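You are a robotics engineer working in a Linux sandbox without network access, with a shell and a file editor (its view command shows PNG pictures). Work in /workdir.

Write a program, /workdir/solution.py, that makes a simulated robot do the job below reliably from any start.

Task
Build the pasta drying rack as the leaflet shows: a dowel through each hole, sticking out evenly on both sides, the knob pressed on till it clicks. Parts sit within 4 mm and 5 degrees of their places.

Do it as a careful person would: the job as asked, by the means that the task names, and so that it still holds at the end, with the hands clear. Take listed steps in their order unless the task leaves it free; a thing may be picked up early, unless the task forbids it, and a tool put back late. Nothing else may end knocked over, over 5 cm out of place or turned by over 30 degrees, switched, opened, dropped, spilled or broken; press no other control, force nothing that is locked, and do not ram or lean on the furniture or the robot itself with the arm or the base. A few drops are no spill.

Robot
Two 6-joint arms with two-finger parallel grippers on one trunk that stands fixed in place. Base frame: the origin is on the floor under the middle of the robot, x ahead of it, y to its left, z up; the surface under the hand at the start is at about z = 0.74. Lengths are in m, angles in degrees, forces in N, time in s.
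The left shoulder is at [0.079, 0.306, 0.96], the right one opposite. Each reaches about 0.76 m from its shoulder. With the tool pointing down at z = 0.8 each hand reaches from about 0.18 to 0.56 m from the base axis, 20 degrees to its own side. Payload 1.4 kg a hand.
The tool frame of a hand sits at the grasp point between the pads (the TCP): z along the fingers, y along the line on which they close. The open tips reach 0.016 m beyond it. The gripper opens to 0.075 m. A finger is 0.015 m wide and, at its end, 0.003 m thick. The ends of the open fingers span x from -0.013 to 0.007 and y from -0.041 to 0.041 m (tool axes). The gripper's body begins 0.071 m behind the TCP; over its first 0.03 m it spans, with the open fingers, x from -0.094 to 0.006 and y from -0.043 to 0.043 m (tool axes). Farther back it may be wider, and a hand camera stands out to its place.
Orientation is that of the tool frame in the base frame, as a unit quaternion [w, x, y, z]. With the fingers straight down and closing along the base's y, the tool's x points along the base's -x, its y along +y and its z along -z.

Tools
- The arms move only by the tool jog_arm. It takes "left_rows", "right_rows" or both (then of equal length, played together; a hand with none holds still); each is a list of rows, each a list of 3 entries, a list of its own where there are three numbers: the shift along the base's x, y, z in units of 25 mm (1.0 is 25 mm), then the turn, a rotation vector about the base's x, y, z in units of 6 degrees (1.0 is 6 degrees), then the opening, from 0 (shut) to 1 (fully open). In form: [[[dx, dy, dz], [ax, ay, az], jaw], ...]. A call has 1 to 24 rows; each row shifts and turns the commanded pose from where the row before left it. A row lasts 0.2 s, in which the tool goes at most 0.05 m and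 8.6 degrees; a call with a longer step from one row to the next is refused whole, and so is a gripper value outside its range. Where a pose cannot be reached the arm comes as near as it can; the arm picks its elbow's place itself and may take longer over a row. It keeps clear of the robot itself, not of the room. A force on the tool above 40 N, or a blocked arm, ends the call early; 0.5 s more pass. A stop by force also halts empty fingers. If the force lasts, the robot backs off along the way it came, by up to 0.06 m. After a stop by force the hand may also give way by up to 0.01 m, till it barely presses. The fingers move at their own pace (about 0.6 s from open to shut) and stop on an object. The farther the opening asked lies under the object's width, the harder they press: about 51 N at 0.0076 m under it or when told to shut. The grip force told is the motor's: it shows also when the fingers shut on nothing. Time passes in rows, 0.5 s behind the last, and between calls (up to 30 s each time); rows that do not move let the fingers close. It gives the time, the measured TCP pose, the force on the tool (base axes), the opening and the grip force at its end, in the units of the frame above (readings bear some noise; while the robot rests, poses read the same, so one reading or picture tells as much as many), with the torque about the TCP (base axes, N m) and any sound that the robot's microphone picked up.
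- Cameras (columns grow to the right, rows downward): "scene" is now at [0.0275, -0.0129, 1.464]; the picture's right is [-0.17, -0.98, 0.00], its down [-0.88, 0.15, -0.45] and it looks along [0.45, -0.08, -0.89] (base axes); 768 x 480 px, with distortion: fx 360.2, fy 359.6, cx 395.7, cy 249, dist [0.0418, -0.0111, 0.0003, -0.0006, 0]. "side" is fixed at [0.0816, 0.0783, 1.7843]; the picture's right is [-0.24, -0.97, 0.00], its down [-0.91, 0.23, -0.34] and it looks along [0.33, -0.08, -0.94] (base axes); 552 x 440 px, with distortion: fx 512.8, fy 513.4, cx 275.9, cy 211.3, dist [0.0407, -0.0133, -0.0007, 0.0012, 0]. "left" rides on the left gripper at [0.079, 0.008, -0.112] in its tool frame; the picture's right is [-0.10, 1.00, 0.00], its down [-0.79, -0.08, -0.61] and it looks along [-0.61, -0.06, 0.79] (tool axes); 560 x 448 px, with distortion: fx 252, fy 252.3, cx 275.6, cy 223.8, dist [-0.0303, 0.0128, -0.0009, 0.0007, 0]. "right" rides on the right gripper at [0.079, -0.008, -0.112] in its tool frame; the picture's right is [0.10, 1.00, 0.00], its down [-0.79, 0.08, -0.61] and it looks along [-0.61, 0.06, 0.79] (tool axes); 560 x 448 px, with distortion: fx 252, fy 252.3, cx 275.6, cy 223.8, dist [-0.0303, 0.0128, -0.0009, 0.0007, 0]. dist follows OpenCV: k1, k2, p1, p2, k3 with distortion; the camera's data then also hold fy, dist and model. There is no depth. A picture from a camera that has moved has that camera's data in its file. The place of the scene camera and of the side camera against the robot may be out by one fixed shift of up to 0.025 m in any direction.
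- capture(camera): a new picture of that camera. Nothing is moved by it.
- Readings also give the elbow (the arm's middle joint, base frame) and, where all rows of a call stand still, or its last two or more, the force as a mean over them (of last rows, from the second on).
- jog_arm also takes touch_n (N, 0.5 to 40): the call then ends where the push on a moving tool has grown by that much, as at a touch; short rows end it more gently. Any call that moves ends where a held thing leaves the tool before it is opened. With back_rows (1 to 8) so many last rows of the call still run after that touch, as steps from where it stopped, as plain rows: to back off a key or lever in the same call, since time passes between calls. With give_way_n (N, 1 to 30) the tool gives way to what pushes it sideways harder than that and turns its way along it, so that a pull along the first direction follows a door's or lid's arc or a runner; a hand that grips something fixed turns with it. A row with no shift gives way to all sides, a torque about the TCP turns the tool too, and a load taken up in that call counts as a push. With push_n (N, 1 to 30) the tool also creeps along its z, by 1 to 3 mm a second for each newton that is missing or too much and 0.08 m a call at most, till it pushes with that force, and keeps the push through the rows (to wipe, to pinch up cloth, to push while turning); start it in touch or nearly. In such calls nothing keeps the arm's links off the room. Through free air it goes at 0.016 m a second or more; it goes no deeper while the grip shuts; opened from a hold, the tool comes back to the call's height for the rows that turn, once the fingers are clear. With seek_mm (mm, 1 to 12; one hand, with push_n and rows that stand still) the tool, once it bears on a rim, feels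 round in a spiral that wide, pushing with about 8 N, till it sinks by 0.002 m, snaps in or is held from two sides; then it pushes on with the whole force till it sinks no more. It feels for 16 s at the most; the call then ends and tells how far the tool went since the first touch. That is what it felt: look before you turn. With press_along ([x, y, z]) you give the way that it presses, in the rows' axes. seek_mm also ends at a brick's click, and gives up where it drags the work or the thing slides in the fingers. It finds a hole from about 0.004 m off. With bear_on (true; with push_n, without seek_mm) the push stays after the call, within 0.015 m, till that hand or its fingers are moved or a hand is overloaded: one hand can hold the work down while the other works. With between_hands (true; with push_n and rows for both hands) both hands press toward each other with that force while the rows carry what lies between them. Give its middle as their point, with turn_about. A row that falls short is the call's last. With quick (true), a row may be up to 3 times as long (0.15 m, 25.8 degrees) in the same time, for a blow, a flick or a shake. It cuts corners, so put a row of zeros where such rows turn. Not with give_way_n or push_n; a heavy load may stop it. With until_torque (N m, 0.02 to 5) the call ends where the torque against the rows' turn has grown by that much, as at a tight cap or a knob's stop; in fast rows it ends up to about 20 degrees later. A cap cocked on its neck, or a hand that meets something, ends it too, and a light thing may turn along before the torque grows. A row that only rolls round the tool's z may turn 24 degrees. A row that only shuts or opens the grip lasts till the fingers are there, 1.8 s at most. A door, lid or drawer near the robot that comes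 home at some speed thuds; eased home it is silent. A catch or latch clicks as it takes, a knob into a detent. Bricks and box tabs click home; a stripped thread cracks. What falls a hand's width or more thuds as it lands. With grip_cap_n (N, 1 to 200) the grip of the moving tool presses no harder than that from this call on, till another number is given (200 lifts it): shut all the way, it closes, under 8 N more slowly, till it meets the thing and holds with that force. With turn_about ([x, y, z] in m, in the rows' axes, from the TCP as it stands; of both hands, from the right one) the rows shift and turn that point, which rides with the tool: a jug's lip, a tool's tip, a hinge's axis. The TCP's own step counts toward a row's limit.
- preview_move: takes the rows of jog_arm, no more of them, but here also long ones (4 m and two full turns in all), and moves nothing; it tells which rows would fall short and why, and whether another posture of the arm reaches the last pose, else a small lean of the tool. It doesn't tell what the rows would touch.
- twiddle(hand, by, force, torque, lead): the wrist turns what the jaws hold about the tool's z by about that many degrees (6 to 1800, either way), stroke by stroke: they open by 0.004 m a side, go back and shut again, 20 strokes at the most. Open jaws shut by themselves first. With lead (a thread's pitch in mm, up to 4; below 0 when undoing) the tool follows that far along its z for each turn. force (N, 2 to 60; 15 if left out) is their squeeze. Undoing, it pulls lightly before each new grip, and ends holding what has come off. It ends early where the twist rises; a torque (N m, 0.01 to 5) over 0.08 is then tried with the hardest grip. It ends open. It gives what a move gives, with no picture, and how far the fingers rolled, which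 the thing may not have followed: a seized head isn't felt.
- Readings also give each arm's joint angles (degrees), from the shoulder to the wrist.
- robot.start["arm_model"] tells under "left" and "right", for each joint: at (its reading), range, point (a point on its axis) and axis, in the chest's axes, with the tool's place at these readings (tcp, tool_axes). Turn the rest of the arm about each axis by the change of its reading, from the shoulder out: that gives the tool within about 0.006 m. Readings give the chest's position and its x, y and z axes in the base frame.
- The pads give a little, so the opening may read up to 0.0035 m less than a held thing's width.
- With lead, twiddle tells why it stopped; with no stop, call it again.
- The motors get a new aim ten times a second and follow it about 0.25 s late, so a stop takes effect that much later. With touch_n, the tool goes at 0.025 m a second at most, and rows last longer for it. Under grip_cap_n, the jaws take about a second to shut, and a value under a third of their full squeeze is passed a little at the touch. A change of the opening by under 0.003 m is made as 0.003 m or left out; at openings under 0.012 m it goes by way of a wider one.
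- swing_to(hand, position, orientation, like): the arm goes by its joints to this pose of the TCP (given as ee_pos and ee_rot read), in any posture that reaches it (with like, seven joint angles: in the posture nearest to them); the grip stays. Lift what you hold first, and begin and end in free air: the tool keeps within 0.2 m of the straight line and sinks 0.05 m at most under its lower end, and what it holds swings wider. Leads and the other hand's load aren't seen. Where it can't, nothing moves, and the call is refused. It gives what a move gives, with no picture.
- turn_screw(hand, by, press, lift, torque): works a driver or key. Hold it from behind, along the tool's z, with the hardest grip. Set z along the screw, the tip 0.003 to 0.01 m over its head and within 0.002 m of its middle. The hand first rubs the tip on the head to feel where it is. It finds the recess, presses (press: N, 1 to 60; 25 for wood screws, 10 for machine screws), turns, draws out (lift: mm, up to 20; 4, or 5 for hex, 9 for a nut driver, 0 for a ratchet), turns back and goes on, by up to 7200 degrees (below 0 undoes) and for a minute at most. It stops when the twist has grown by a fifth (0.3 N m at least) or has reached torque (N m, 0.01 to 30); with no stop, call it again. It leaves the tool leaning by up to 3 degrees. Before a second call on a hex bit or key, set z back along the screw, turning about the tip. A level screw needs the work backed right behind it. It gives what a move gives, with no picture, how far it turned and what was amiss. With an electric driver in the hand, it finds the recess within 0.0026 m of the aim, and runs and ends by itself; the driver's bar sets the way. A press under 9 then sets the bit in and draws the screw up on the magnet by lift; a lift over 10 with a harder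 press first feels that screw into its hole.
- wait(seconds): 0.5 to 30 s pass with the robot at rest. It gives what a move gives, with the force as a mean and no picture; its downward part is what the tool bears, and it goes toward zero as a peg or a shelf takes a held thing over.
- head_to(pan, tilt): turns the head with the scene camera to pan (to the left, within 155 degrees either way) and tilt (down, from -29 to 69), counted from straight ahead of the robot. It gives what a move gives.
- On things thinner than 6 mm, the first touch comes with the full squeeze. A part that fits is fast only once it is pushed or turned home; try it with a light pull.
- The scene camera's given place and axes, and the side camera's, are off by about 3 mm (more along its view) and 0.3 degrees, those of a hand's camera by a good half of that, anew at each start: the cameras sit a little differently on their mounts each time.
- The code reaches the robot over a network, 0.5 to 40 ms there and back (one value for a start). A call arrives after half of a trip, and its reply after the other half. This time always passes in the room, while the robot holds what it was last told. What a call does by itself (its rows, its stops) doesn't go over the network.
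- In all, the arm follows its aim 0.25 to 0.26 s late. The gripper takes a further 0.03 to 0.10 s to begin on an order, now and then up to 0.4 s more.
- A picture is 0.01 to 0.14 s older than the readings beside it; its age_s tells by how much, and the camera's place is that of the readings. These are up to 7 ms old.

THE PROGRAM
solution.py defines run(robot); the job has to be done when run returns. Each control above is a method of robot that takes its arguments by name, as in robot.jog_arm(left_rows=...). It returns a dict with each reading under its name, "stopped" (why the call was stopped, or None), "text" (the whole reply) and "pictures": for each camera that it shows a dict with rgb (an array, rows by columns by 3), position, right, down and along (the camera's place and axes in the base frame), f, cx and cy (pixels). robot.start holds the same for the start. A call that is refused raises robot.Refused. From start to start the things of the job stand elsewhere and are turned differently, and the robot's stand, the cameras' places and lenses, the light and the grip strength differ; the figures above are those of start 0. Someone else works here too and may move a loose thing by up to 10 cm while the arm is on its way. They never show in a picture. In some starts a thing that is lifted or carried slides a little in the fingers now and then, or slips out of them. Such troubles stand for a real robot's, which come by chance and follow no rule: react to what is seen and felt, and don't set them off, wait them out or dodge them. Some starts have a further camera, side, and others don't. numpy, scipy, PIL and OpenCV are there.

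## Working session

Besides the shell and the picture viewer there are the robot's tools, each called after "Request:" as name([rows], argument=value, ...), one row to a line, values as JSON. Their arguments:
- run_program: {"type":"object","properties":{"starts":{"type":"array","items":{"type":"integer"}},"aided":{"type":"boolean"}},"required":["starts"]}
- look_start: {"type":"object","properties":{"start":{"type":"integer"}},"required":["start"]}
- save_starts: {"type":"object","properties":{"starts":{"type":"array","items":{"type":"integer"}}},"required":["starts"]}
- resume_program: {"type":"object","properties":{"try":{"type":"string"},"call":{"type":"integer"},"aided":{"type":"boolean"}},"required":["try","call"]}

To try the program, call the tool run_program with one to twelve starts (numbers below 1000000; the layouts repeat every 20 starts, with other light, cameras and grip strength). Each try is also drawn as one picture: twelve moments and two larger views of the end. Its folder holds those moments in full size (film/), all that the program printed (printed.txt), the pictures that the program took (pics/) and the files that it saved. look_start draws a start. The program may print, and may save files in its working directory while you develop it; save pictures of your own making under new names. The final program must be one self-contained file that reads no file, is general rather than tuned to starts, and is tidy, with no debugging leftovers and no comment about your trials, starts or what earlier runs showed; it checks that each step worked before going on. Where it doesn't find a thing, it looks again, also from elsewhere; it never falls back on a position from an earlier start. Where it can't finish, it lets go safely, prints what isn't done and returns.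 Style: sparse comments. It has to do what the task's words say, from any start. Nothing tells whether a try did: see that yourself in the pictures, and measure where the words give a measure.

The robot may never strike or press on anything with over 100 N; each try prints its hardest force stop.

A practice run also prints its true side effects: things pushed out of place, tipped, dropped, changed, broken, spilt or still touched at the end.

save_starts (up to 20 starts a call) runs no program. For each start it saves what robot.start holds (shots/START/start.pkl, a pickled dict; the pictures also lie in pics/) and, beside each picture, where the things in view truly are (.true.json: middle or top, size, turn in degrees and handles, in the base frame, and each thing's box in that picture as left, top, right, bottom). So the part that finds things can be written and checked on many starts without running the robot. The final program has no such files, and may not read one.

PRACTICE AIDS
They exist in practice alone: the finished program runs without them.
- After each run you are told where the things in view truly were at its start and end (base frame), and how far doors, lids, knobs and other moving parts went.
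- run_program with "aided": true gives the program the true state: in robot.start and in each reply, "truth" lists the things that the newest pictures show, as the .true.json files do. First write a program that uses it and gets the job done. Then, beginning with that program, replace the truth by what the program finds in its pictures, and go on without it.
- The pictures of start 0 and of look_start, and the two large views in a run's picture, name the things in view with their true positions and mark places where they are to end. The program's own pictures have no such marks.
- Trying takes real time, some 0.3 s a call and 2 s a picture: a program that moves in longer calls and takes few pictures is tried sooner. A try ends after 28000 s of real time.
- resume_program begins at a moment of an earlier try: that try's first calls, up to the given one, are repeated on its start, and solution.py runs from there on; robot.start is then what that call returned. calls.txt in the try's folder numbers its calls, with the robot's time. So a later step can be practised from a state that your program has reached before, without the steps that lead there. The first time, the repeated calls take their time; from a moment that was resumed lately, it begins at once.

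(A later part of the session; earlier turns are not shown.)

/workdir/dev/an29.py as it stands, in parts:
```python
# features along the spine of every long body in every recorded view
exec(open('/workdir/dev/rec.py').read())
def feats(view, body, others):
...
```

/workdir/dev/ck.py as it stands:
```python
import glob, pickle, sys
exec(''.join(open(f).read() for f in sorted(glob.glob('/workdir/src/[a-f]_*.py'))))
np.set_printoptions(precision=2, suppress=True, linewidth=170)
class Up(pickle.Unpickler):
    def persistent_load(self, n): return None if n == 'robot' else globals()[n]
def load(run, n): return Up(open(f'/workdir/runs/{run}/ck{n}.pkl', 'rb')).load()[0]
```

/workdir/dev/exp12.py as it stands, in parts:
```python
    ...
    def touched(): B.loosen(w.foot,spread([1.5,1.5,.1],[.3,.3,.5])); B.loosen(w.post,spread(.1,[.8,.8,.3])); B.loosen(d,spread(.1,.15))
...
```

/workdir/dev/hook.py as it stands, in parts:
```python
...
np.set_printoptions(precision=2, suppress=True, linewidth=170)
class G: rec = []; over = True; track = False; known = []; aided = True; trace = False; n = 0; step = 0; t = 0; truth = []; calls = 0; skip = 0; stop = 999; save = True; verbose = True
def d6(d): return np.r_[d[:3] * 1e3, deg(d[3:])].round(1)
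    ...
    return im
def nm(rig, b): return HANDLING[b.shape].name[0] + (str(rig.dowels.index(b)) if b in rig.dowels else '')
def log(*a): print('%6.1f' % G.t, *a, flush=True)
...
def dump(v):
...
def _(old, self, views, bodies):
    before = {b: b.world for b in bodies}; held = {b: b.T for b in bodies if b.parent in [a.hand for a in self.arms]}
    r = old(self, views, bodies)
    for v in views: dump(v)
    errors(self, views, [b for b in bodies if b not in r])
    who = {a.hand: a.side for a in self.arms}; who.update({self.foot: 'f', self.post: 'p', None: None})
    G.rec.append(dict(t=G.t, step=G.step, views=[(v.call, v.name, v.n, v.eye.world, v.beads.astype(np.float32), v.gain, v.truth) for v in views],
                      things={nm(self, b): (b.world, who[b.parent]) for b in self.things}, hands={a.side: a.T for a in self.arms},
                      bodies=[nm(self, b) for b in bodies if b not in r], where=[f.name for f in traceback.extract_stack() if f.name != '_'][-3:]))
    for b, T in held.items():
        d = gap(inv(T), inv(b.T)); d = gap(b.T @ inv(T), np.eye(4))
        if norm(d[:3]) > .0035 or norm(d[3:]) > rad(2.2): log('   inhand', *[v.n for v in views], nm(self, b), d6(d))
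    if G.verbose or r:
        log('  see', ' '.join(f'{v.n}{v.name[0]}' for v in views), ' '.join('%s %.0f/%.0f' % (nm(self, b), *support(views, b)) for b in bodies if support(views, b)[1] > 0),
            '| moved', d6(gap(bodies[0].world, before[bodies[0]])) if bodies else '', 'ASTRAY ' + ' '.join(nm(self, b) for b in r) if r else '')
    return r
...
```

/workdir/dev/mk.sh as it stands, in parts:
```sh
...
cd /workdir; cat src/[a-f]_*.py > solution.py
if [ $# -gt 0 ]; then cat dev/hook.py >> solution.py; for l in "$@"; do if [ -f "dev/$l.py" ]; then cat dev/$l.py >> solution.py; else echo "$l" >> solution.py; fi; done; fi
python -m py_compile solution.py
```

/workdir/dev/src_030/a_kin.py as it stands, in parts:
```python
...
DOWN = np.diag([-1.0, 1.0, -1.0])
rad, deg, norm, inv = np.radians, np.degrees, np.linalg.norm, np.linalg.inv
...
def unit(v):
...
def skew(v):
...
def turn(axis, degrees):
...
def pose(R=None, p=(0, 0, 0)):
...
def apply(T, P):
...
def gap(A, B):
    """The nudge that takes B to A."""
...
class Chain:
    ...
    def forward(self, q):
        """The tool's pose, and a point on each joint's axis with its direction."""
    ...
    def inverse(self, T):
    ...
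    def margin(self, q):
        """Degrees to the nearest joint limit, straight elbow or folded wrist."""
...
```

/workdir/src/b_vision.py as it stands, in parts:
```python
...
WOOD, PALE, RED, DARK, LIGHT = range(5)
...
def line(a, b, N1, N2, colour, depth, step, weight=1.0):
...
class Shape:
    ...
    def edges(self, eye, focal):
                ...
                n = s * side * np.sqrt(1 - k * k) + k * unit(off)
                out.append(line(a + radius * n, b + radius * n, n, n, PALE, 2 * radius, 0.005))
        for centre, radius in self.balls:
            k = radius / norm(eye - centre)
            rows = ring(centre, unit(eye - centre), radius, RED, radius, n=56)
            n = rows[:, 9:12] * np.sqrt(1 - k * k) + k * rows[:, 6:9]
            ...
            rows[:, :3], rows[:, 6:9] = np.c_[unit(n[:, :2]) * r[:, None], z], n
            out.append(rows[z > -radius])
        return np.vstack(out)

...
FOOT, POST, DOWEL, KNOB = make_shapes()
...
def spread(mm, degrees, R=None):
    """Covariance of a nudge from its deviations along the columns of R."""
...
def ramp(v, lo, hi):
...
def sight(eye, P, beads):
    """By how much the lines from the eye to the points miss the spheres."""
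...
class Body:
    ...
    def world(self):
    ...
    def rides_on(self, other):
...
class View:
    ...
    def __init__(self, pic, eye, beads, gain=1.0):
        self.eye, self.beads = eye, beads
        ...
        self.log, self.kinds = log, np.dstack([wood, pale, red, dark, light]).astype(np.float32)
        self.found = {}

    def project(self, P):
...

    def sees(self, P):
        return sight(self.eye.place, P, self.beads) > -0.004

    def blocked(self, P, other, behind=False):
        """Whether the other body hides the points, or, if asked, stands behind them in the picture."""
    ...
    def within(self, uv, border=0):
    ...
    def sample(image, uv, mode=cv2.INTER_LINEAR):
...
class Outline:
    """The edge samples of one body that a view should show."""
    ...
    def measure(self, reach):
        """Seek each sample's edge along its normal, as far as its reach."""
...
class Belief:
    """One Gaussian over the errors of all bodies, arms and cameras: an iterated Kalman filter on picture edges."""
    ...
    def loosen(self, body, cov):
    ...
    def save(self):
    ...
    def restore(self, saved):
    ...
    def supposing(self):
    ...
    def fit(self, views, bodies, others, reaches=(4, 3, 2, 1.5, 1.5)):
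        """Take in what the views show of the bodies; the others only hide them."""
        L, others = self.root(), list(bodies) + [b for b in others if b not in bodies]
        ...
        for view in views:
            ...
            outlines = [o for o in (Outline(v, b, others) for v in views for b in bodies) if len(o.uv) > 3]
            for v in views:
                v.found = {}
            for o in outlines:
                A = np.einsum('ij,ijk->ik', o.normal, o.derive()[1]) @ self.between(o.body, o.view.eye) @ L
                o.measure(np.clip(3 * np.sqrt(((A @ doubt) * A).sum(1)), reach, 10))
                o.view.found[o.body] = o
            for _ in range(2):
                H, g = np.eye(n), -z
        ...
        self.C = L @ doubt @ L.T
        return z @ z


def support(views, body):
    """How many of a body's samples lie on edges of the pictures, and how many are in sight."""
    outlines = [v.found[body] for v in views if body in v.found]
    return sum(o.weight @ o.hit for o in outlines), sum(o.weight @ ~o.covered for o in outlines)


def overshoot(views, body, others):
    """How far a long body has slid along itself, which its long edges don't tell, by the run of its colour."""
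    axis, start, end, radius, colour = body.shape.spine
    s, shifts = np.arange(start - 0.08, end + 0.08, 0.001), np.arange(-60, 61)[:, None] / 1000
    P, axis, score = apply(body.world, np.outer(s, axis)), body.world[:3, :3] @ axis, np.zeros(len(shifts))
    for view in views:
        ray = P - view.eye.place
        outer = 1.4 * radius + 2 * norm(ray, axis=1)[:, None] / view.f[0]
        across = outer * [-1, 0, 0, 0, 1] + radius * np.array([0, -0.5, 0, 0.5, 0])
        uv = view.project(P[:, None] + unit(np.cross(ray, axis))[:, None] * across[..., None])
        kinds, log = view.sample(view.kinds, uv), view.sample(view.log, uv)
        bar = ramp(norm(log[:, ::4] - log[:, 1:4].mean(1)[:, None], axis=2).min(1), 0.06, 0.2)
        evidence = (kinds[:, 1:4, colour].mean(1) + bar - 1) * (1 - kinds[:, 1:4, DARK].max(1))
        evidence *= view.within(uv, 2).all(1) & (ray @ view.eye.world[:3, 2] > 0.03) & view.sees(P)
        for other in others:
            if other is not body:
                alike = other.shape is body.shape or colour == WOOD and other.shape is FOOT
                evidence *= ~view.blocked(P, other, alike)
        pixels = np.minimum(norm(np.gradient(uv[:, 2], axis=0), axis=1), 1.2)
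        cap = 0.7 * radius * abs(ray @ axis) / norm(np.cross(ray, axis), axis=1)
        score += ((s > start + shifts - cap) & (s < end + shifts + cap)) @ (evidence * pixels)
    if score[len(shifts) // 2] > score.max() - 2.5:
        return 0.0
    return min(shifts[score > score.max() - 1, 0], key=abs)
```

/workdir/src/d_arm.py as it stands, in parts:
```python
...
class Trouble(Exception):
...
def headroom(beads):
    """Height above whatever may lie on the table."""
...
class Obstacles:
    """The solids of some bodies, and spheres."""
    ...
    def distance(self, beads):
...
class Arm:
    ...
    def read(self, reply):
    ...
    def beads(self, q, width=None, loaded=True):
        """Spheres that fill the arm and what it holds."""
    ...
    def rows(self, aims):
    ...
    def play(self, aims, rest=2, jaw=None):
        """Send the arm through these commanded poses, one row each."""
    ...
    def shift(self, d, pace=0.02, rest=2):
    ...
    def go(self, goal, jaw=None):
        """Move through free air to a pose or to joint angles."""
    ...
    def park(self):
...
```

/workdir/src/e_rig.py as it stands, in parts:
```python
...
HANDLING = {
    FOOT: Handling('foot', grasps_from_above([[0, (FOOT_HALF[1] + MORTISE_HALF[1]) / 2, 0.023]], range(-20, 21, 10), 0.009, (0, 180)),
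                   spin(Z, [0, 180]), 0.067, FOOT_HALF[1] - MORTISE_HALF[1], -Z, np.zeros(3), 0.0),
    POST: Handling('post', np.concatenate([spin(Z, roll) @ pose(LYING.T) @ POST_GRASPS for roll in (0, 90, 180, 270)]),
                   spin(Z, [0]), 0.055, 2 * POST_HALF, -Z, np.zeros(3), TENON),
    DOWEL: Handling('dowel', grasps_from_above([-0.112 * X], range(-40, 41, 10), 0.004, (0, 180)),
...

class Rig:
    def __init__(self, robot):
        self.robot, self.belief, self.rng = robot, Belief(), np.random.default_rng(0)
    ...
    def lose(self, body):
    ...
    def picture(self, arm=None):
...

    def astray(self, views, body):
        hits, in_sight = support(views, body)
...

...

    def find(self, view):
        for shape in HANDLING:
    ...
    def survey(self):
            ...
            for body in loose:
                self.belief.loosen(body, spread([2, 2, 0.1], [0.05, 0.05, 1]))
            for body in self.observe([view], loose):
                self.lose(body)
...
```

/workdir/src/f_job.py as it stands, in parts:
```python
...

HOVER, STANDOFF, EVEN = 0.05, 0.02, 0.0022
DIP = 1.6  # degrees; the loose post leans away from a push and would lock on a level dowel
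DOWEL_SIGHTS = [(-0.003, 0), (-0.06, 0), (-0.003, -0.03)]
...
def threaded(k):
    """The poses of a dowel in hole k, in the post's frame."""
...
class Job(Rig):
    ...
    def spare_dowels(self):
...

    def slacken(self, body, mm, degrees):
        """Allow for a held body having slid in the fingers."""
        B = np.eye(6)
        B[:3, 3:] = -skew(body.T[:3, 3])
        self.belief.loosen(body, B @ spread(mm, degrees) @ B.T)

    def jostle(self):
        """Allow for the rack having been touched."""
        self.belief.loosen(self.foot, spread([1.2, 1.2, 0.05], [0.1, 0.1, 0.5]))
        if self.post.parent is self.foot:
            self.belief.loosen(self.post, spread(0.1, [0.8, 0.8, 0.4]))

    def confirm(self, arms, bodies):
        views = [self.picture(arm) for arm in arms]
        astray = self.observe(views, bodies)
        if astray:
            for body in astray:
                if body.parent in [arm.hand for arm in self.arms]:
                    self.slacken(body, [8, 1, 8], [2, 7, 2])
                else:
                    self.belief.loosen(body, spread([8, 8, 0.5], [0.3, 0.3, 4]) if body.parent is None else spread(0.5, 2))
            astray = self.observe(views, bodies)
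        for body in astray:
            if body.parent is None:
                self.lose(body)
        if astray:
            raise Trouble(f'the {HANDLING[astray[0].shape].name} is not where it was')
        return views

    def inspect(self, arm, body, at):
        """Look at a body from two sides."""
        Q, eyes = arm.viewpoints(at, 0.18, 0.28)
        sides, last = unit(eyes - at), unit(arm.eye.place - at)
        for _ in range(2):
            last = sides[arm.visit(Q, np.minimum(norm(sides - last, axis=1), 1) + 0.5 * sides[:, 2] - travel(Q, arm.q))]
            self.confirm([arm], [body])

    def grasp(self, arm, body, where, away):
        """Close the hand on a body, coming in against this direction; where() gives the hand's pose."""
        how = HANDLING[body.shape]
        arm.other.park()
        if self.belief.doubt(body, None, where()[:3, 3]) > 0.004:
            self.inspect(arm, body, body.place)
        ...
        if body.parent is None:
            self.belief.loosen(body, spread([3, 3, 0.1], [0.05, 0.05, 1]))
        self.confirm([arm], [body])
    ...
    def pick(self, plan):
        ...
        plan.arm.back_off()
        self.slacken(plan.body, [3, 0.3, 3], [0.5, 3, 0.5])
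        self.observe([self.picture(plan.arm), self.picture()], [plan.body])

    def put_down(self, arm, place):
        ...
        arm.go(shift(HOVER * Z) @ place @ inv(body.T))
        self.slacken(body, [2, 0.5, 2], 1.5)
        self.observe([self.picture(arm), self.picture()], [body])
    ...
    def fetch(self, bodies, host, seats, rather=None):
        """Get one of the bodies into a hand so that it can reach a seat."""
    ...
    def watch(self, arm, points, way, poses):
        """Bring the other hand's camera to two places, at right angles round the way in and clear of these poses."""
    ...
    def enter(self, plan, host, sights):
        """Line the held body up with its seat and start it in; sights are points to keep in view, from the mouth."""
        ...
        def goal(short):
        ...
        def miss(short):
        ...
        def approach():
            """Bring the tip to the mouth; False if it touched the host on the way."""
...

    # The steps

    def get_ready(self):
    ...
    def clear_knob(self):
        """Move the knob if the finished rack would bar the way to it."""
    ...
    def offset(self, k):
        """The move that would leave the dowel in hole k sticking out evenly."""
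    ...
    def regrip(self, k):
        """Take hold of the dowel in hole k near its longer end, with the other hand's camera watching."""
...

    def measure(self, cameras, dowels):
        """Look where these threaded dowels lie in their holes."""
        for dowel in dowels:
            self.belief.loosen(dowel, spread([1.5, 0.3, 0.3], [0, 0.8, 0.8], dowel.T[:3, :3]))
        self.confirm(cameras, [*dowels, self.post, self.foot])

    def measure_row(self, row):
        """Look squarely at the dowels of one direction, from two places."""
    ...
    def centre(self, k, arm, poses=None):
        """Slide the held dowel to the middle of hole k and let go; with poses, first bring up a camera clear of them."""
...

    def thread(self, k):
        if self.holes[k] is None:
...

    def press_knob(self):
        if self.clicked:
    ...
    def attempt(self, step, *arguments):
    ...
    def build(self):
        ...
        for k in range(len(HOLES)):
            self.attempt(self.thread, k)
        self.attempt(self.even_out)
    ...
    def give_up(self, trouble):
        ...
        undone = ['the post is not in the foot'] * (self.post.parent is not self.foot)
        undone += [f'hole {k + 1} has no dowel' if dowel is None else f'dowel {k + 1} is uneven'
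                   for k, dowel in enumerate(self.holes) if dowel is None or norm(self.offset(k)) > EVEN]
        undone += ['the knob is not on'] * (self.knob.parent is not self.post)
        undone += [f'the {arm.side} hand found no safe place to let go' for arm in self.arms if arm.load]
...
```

```bash
cd /workdir; python - <<'E'
def sub(f, a, b, n=1):
    s = open(f).read(); assert s.count(a) == n, (f, a, s.count(a)); open(f, 'w').write(s.replace(a, b))
def cut(f, a, b, new):
    s = open(f).read(); i = s.index(a); j = s.index(b, i) if b else len(s); open(f, 'w').write(s[:i] + new + s[j:])
f = 'src/b_vision.py'
cut(f, "def support(views, body):", None, '''def overshoot(views, body, others):
    """How far a long body has slid along itself, which its long edges don't tell, by where its outline ends."""
    axis, start, end, radius, colour = body.shape.spine
    s, shifts = np.arange(start - 0.08, end + 0.08, 0.001), np.arange(-60, 61)[:, None] / 1000
    P, axis, gain = apply(body.world, np.outer(s, axis)), body.world[:3, :3] @ axis, -60 * abs(shifts[:, 0])
    for view in views:
        ray = P - view.eye.place
        side = unit(np.cross(ray, axis))
        half = radius * (1 if colour == PALE else abs(side @ body.world[:3, :2]).sum(1)[:, None])
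        across = half * np.array([-1, -0.55, 0, 0.55, 1]) + norm(ray, axis=1)[:, None] / view.f[0] * [-2, 0, 0, 0, 2]
        uv = view.project(P[:, None] + side[:, None] * across[..., None])
        kinds, log = view.sample(view.kinds, uv), view.sample(view.log, uv)
        inner, outer = kinds[:, 1:4, colour], kinds[:, ::4, colour]
        rims = ramp(norm(log[:, ::4] - log[:, 1:4:2], axis=2), 0.08, 0.25) * (1 - 0.7 * outer)
        evidence = (inner.min(1) * np.sqrt(abs(rims.prod(1))) + inner.max(1) - 1) * (1 - kinds[:, 1:4, DARK].max(1))
        weight = np.minimum(norm(np.gradient(uv[:, 2], axis=0), axis=1), 1.2)
        weight *= view.within(uv, 2).all(1) & (ray @ view.eye.world[:3, 2] > 0.03) & view.sees(P, 0.003)
        for other in others:
            if other is not body:
                weight *= ~view.blocked(P, other, other.shape is body.shape or colour == WOOD and other.shape is FOOT)
        cap = 0.7 * radius * abs(ray @ axis) / norm(np.cross(ray, axis), axis=1)
        change = 1.0 * ((s > start + shifts - cap) & (s < end + shifts + cap))
        change -= change[len(shifts) // 2]
        gain += change @ (evidence * weight) - 0.25 * abs(change) @ weight
    return shifts[gain.argmax(), 0] if gain.max() > 2 else 0.0
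''')
sub(f, '''    def sees(self, P):
        return sight(self.eye.place, P, self.beads) > -0.004
''', '''    def sees(self, P, margin=-0.004):
        return sight(self.eye.place, P, self.beads) > margin
''')
sub(f, "        self.found = {}\n", "")
sub(f, '''            for v in views:
                v.found = {}
''', '')
sub(f, "                o.view.found[o.body] = o\n", "")
sub(f, '''"""Take in what the views show of the bodies; the others only hide them."""''',
 '''"""Take in what the views show of the bodies, which the others may hide; gives samples on edges and in sight."""''')
sub(f, '''        return z @ z
''', '''        return {b: sum((o.weight @ np.c_[o.hit, ~o.covered] for o in outlines if o.body is b), np.zeros(2)) for b in bodies}
''')
sub(f, "out.append(rows[z > -radius])", "out.append(rows[(z > -radius) & (n[:, 2] < 0.85)])  # the top shines white")
f = 'src/e_rig.py'
cut(f, "    def astray(self, views, body):", "    def find(self, view):", '''    def slacken(self, body, mm, degrees):
        """Allow for a held body having slid in the fingers."""
        B = np.eye(6)
        B[:3, 3:] = -skew(body.T[:3, 3])
        self.belief.loosen(body, B @ spread(mm, degrees) @ B.T)

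    def jostle(self, much=1):
        """Allow for the rack having been touched."""
        self.belief.loosen(self.foot, much ** 2 * spread([1.2, 1.2, 0.05], [0.1, 0.1, 0.5]))
        if self.post.parent is self.foot:
            self.belief.loosen(self.post, spread(0.1, [0.8, 0.8, 0.4]))

    def unsettle(self, body, much=1):
        """Allow for a body having shifted in the ways that are open to it."""
        if body.parent is None:
            self.belief.loosen(body, much ** 2 * spread([2, 2, 0.1], [0.05, 0.05, 1]))
        elif body.parent is self.foot:
            self.jostle(1.5 * much)
        elif body.parent is self.post:
            self.belief.loosen(body, spread([1.5 * much, 0.3, 0.3], [0, 0.8, 0.8], body.T[:3, :3]))
        else:
            self.slacken(body, much * np.array([2, 0.5, 2]), much * np.array([0.5, 1.5, 0.7]))

    def observe(self, views, bodies):
        """Learn from the views; gives the bodies that aren't where they were believed to be."""
        belief, bodies = self.belief, [b for b in bodies if b in self.things]
        prior, found = belief.save(), belief.fit(views, bodies, self.things)
        for much, least in ((1, 0.75), (4, 0.45)):
            weak, first = doubtful(found, least), belief.save()
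            if weak:
                belief.restore(prior)
                for body in weak:
                    self.unsettle(body, much)
                wider, again = belief.save(), belief.fit(views, bodies, self.things)
                if sum(again[b][0] - found[b][0] * (1.08 if b in weak else 1) for b in bodies) > 3:
                    prior, found = wider, again
                else:
                    belief.restore(first)
        astray = doubtful(found)
        long = [b for b in bodies if b.shape.spine and b not in astray and b.parent is not self.foot]
        slid = {b: apply(b.T, d * b.shape.spine[0]) for b in long if (d := overshoot(views, b, self.things))}
        if astray or slid:
            belief.restore(prior)
            for body, origin in slid.items():
                axis = body.shape.spine[0]
                body.T = body.T @ shift(axis * (apply(inv(body.T), origin) @ axis))
                belief.loosen(body, spread(3 * axis, 0, body.T[:3, :3]))
            belief.fit(views, [b for b in bodies if b not in astray], self.things)
        return astray

    def choose(self, views, body, ways):
        """Try each way in which the body may lie and keep the best, if the views bear it out."""
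        best, kept, bodies = -np.inf, None, [body] + [b for b in self.parts if b.rides_on(body)]
        for T in ways:
            with self.belief.supposing():
                body.T = T
                found = self.belief.fit(views, bodies, self.things)
                hits, in_sight = sum(found.values())
                if hits >= 4 and body not in doubtful(found) and 2 * hits - in_sight > best + 1:
                    best, kept = 2 * hits - in_sight, self.belief.save()
        if kept:
            self.belief.restore(kept)
        return kept is not None

''')
sub(f, '''class Rig:
''', '''def doubtful(found, least=0.45):
    return [b for b, (hits, in_sight) in found.items() if in_sight >= 10 and hits < (least - 0.2 * (b.shape is KNOB)) * in_sight]


class Rig:
''')
sub(f, "self.belief.loosen(body, spread([2, 2, 0.1], [0.05, 0.05, 1]))\n            for body in self.observe", "self.unsettle(body)\n            for body in self.observe")
f = 'src/f_job.py'
cut(f, "    def slacken(self, body, mm, degrees):", "    def inspect(", '''    def confirm(self, arms, bodies):
        astray = self.observe([self.picture(arm) for arm in arms], bodies)
        for body in astray:
            if body.parent is None:
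                self.lose(body)
        if astray:
            raise Trouble(f'the {HANDLING[astray[0].shape].name} is not where it was')

''')
sub(f, "self.belief.loosen(body, spread([3, 3, 0.1], [0.05, 0.05, 1]))", "self.unsettle(body, 1.5)")
sub(f, '''        self.slacken(plan.body, [3, 0.3, 3], [0.5, 3, 0.5])
''', '''        self.unsettle(plan.body)
''')
sub(f, "self.slacken(body, [2, 0.5, 2], 1.5)", "self.unsettle(body)")
cut(f, "        arm.other.park()\n        arm.go(goal(STANDOFF)", "    # The steps", '''        def line_up():
            poses = goal(np.linspace(-how.depth, STANDOFF, 5)) @ inv(body.T)
            poses = np.concatenate([poses, poses[:1] @ shift(-0.04 * Z)])
            self.unsettle(body)
            self.jostle()
            self.observe([self.picture(arm), self.picture()], bodies)
            self.unsettle(body, 0.7)
            for _ in self.watch(arm, apply(goal(0), how.tip) + np.array([way * a + Z * b for a, b in sights]), way, poses):
                self.confirm(cameras, bodies)
                for _ in range(2):
                    if norm(gap(goal(0), body.world)[3:]) > rad(0.7) or norm(miss(0.01)) > 0.004:
                        arm.line(goal(0.01) @ inv(body.T))
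                        self.slacken(body, 0.2, 0.15)
                        self.confirm(cameras, bodies)

        def stir_in():
            t, side = np.arange(1, 21)[:, None], unit(np.cross(way, X + Z))
            stir = np.cos(1.25 * t) * side + np.sin(1.25 * t) * np.cross(way, side)
            arm.play(shift(0.00045 * t * way + 0.0005 * np.minimum(np.minimum(t, 20 - t), 3) * stir) @ arm.aim, 0)
            arm.shift(min(0.011, how.depth / 2) * way, 0.002)
            self.jostle()
            self.slacken(body, 0.2, 0.2)
            self.confirm(cameras, bodies)
            return -miss(0) @ way > min(0.008, how.depth / 2)

        arm.other.park()
        arm.go(goal(STANDOFF) @ inv(body.T))
        for _ in range(3):
            way, start, entered = goal(0)[:3, :3] @ how.way, arm.T, False
            try:
                line_up()
                entered = approach() and stir_in()
            finally:
                if arm.load and not entered:
                    arm.shift(min(gap(start, arm.T)[:3] @ way, -0.005) * way, 0.006)
            if entered:
                return
        raise Trouble(f'the {how.name} would not go in')

''')
cut(f, "    def measure(self, cameras, dowels):", "    def measure_row(", '''    def measure(self, cameras, dowels):
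        """Look where these threaded dowels lie in their holes."""
        for dowel in dowels:
            self.unsettle(dowel)
        self.confirm(cameras, [self.foot] + self.rack)

''')
cut(f, "    def thread(self, k):", "    def press_knob(", '''    def thread(self, k, within):
        if self.holes[k] is None:
            self.clear_knob()
            plan = self.fetch(self.spare_dowels(), self.post, threaded(k), self.first.other if k % 2 else self.first)
            self.enter(plan, self.post, DOWEL_SIGHTS)
            self.holes[k] = plan.body
            self.centre(k, plan.arm)
        for _ in range(3):
            if norm(self.offset(k)) > within:
                self.measure_row(k % 2)
            if norm(self.offset(k)) <= within:
                return
            self.centre(k, *self.regrip(k))
        raise Trouble(f'dowel {k + 1} is not in the middle')

    def uneven(self):
        return [k for k, dowel in enumerate(self.holes) if dowel is None or norm(self.offset(k)) > EVEN]

    def even_out(self):
        """Measure all dowels and set right those that have shifted."""
        for _ in range(4):
            self.measure_row(0)
            self.measure_row(1)
            if not self.uneven():
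                return
            for k in self.uneven():
                self.thread(k, 0.8 * EVEN)
        raise Trouble('the dowels keep shifting')

''')
sub(f, "0.05, 0.02, 0.0022", "0.05, 0.02, 0.0026")
sub(f, "self.attempt(self.thread, k)", "self.attempt(self.thread, k, 2 * EVEN)")
sub(f, '''        undone += [f'hole {k + 1} has no dowel' if dowel is None else f'dowel {k + 1} is uneven'
                   for k, dowel in enumerate(self.holes) if dowel is None or norm(self.offset(k)) > EVEN]
''', '''        undone += [f'dowel {k + 1} is uneven' if self.holes[k] else f'hole {k + 1} has no dowel' for k in self.uneven()]
''')
f = 'dev/hook.py'
sub(f, "def nm(rig, b)", '''def support(views, body):
    outlines = [v.found[body] for v in views if body in getattr(v, 'found', {})]
    return sum(o.weight @ o.hit for o in outlines), sum(o.weight @ ~o.covered for o in outlines)
_measure, _fit = Outline.measure, Belief.fit
def _m(self, reach): _measure(self, reach); self.view.found[self.body] = self
def _f(self, views, *a, **k):
    for v in views: v.found = {}
    G.fits += 1
    return _fit(self, views, *a, **k)
Outline.measure, Belief.fit = _m, _f
def nm(rig, b)''')
sub(f, "class G: rec", "class G: fits = 0; rec")
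sub(f, "    r = old(self, views, bodies)\n    for v in views: dump(v)", "    G.fits = 0; r = old(self, views, bodies); fits = G.fits\n    if fits > 1 and any(b in self.things for b in bodies):\n        with self.belief.supposing(): self.belief.fit(views, [b for b in bodies if b in self.things], self.things, (1.5,))\n    for v in views: dump(v)")
sub(f, "    if G.verbose or r:", "    big = any(norm(gap(b.world, before[b])[:3]) > 0.004 for b in bodies if b is self.foot or b.rides_on(self.foot))\n    if G.verbose or r or big and G.step > 6:")
sub(f, "log('  see', ", "log('  see', f'x{fits}', ")
open('dev/rec.py', 'a').write('''
def support(views, body):
    outlines = [v.found[body] for v in views if body in getattr(v, 'found', {})]
    return sum(o.weight @ o.hit for o in outlines), sum(o.weight @ ~o.covered for o in outlines)
_measure, _fit = Outline.measure, Belief.fit
def _m(self, reach): _measure(self, reach); self.view.found[self.body] = self
def _f(self, views, *a, **k):
    for v in views: v.found = {}
    return _fit(self, views, *a, **k)
Outline.measure, Belief.fit = _m, _f
''')
E
cat > dev/exp15.py <<'E'
def run(robot):
    job = Job(robot); job.get_ready()
    rng = np.random.default_rng(1); out = []
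    obst = Obstacles(job.fixtures[1:])
    while len(out) < 1200:
        arm = job.arms[len(out) % 2]
        R = turn(Z, rng.uniform(-180, 180)) @ turn(Y, rng.uniform(0, 100)) @ turn(Z, rng.uniform(-180, 180)) @ DOWN
        T = pose(R, [rng.uniform(0.15, 0.32), rng.uniform(-0.4, 0.4), rng.uniform(0.75, 0.95)])
        q = arm.chain.inverse(T)
        if arm.chain.margin(q) < 6 or norm(gap(arm.chain.forward(q)[0], T)) > 1e-3: continue
        b = arm.beads(q); d = obst.distance(b)
        if not -0.005 < d < 0.05 or headroom(b) < -0.04: continue
        q1 = arm.chain.inverse(shift([0.06, 0, 0.05]) @ T)
        Q = np.vstack([np.linspace(arm.q, q1, 9)[1:], np.linspace(q1, q, 9)[1:]])
        if arm.chain.margin(Q).min() < 3 or obst.distance(arm.beads(Q[:8])).min() < 0.04: continue
        try: r = robot.preview_move(**arm.rows(list(arm.chain.forward(Q)[0])))
        except robot.Refused as e: continue
        out.append((arm.side, Q, r['text']))
    pickle.dump(out, open('prev.pkl', 'wb'))
E
dev/mk.sh exp15
```

```text
(no output)
```

Request:
run_program(starts=[5], aided=true)

```text
start 5: the program ran to its end; ended at 19 s after 1206 calls; force stops 0; side effects: none; picture: runs/036_start5/film.png
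truly, at the start (base frame, m): rack foot middle [0.368, -0.112, 0.755], turned -90.0 degrees; rack post middle [0.298, 0.03, 0.754], turned -91.0 degrees; long dowel middle [0.269, 0.208, 0.757], turned 5.0 degrees; long dowel middle [0.272, 0.168, 0.757], turned 5.0 degrees; long dowel middle [0.319, -0.316, 0.757], turned -1.0 degrees; long dowel middle [0.319, -0.356, 0.757], turned -1.0 degrees; long dowel middle [0.276, 0.128, 0.757], turned 5.0 degrees; long dowel middle [0.28, 0.089, 0.757], turned 5.0 degrees; long dowel middle [0.318, -0.396, 0.757], turned -1.0 degrees; long dowel middle [0.317, -0.435, 0.757], turned -1.0 degrees; red knob middle [0.269, -0.143, 0.756], turned 103.0 degrees; dowel rest middle [0.274, 0.148, 0.748], turned -85.0 degrees; dowel rest middle [0.318, -0.375, 0.748], turned -91.0 degrees; long peppermint stick middle [0.415, 0.296, 0.758], turned -90.0 degrees; leaflet middle [0.581, -0.101, 0.873], turned -87.0 degrees; short peppermint stick middle [0.27, 0.412, 0.769], turned -90.0 degrees
truly, at the end (base frame, m): rack foot middle [0.368, -0.112, 0.755], turned -90.0 degrees; rack post middle [0.298, 0.03, 0.754], turned -91.0 degrees; long dowel middle [0.269, 0.208, 0.757], turned 5.0 degrees; long dowel middle [0.272, 0.168, 0.757], turned 5.0 degrees; long dowel middle [0.319, -0.316, 0.757], turned -1.0 degrees; long dowel middle [0.319, -0.356, 0.757], turned -1.0 degrees; long dowel middle [0.276, 0.128, 0.757], turned 5.0 degrees; long dowel middle [0.28, 0.089, 0.757], turned 5.0 degrees; long dowel middle [0.318, -0.396, 0.757], turned -1.0 degrees; long dowel middle [0.317, -0.435, 0.757], turned -1.0 degrees; red knob middle [0.269, -0.143, 0.756], turned 103.0 degrees; gingerbread man middle [0.195, 0.468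, 0.778], turned -90.0 degrees; fir tree cookie middle [0.245, 0.468, 0.779], turned -90.0 degrees; surfboard cookie middle [0.295, 0.468, 0.783], turned -90.0 degrees; short peppermint stick middle [0.22, 0.412, 0.769], turned -90.0 degrees; short peppermint stick middle [0.27, 0.412, 0.769], turned -90.0 degrees
```

```bash
cd /workdir; wc -l src/*.py; cat src/a_kin.py; cat dev/an22.py
```

```text
  131 src/a_kin.py
  481 src/b_vision.py
   96 src/c_find.py
  303 src/d_arm.py
  241 src/e_rig.py
  589 src/f_job.py
 1841 total
"""Builds the pasta drying rack: one hand carries each part while the other hand's camera guides it in."""
from collections import namedtuple
from contextlib import contextmanager, suppress

import cv2
import numpy as np
from scipy.spatial.transform import Rotation

X, Y, Z = np.eye(3)
DOWN = np.diag([-1.0, 1.0, -1.0])
rad, deg, norm, inv = np.radians, np.degrees, np.linalg.norm, np.linalg.inv


# ---------------------------------------------------------------- poses and kinematics

def unit(v):
    return v / (norm(v, axis=-1, keepdims=True) + 1e-12)


def skew(v):
    return np.array([[0, -v[2], v[1]], [v[2], 0, -v[0]], [-v[1], v[0], 0]])


def rot(w):
    w = np.array(w, float)
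    return Rotation.from_rotvec(w.reshape(-1, 3)).as_matrix().reshape(w.shape + (3,))


def rotvec(R):
    return Rotation.from_matrix(R.reshape(-1, 3, 3)).as_rotvec().reshape(R.shape[:-1])


def turn(axis, degrees):
    return rot(np.multiply.outer(rad(degrees), axis))


def flip(R):
    return R.swapaxes(-1, -2)


def pose(R=None, p=(0, 0, 0)):
    R, p = np.eye(3) if R is None else R, np.asarray(p, float)
    T = np.zeros(np.broadcast_shapes(R.shape[:-2], p.shape[:-1]) + (4, 4))
    T[..., :3, :3], T[..., :3, 3], T[..., 3, 3] = R, p, 1
    return T


def shift(p):
    return pose(None, p)


def spin(axis, degrees):
    return pose(turn(axis, degrees))


def apply(T, P):
    P = np.asarray(P, float)
    if P.ndim == 1:
        return T[..., :3, :3] @ P + T[..., :3, 3]
    return P @ flip(T[..., :3, :3]) + T[..., None, :3, 3]


def frame(x, y, z, p):
    u, _, vt = np.linalg.svd(np.c_[x, y, z])
    return pose(u @ vt, p)


def nudge(T, d):
    """T shifted by d[:3] and turned about its own origin by d[3:], both in the parent's axes."""
    return pose(rot(d[..., 3:]) @ T[..., :3, :3], T[..., :3, 3] + d[..., :3])


def gap(A, B):
    """The nudge that takes B to A."""
    return np.concatenate([A[..., :3, 3] - B[..., :3, 3], rotvec(A[..., :3, :3] @ flip(B[..., :3, :3]))], -1)


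def wrap(a):
    return (a + np.pi) % (2 * np.pi) - np.pi


class Chain:
    """Kinematics of one arm; its joints are numbered 0 to 5."""

    def __init__(self, model, chest):
        j = [0, 1, 3, 4, 5, 6]
        self.q0, self.limits = rad(model['at'])[j], rad(model['range'])[j]
        self.points = np.array(model['point'])[j] + chest
        self.axes = unit(np.array(model['axis'])[j])
        self.tool = frame(*model['tool_axes'], np.array(model['tcp']) + chest)
        self.base, self.sign = self.points[0], np.sign(self.axes[0, 2])
        T, P, _ = self.forward(rad([0, 0, 90, 0, 90, 0]))
        self.shoulder = P[1] - self.base
        self.upper, self.fore = norm((P[2] - P[1])[::2]), norm((P[3] - P[2])[::2])
        self.crook = np.arctan2(*(P[3] - P[2])[::-2])
        self.link = P[4, 0] - P[3, 0]
        self.wrist = apply(inv(T), P[3] + self.link * X)

    def forward(self, q):
        """The tool's pose, and a point on each joint's axis with its direction."""
        T, P, A = shift(np.zeros(q.shape[:-1] + (3,))), [], []
        for j, (p, a) in enumerate(zip(self.points, self.axes)):
            P.append(apply(T, p))
            A.append(T[..., :3, :3] @ a)
            d, K = (q[..., j] - self.q0[j])[..., None, None], skew(a)
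            R = np.eye(3) + np.sin(d) * K + (1 - np.cos(d)) * (K @ K)
            T = T @ pose(R, p - R @ p)
        return T @ self.tool, np.stack(P, -2), np.stack(A, -2)

    def jacobian(self, q):
        T, P, A = self.forward(q)
        return flip(np.concatenate([np.cross(A, T[..., None, :3, 3] - P), A], -1))

    def inverse(self, T):
        x, y, z = np.moveaxis(apply(T, self.wrist) - self.base, -1, 0)
        yaw = np.arctan2(y, x)
        R = turn(Z, -deg(yaw)) @ T[..., :3, :3]
        pitch, lean = np.arctan2(-R[..., 2, 2], R[..., 0, 2]), np.arcsin(np.clip(R[..., 1, 2], -1, 1))
        rest = flip(turn(Y, deg(pitch)) @ turn(Z, deg(lean))) @ R
        r = np.hypot(x, y) - self.link * np.cos(pitch) - self.shoulder[0]
        h = z + self.link * np.sin(pitch) - self.shoulder[2]
        bend = np.arccos(np.clip((r * r + h * h - self.upper ** 2 - self.fore ** 2) / (2 * self.upper * self.fore), -1, 1))
        q1 = np.arctan2(r, h) - np.arctan2(self.fore * np.sin(bend), self.upper + self.fore * np.cos(bend))
        q2 = bend + self.crook
        return np.stack([self.sign * yaw, q1, q2, wrap(pitch - q1 - q2 + np.pi / 2), np.pi / 2 - self.sign * lean,
                         self.sign * np.arctan2(rest[..., 1, 0], -rest[..., 2, 0])], -1)

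    def margin(self, q):
        """Degrees to the nearest joint limit, straight elbow or folded wrist."""
        m = np.minimum(q - self.limits[:, 0], self.limits[:, 1] - q).min(-1)
        return deg(np.minimum(m, np.minimum(q[..., 2] - self.crook - rad(20), rad(75) - abs(q[..., 4] - np.pi / 2))))
exec(open('/workdir/dev/ck.py').read())
import re
job = load('033_start5', 3); arm = job.arms[1]
out = pickle.load(open('/workdir/runs/034_start5/prev.pkl', 'rb'))
obst = Obstacles(job.fixtures[1:3])
rows = []
for q, d, text in out:
    bad = 'short' in text
    b = arm.beads(q); dd = obst.distance(b[:, None]); k = dd.argmin()
    m = re.search(r'row (\d+): ([^;]*); short by ([\d.]+) m', text)
    rows.append((d * 1e3, bad, k, b[k] * 1e3, m.groups() if m else text[-60:]))
rows.sort(key=lambda r: r[0])
print([('%.0f' % r[0]) + '*' * r[1] for r in rows])
for r in rows:
    if r[1] and r[0] > 4: print('%.0f' % r[0], r[2], r[3].round(0), r[4])
```

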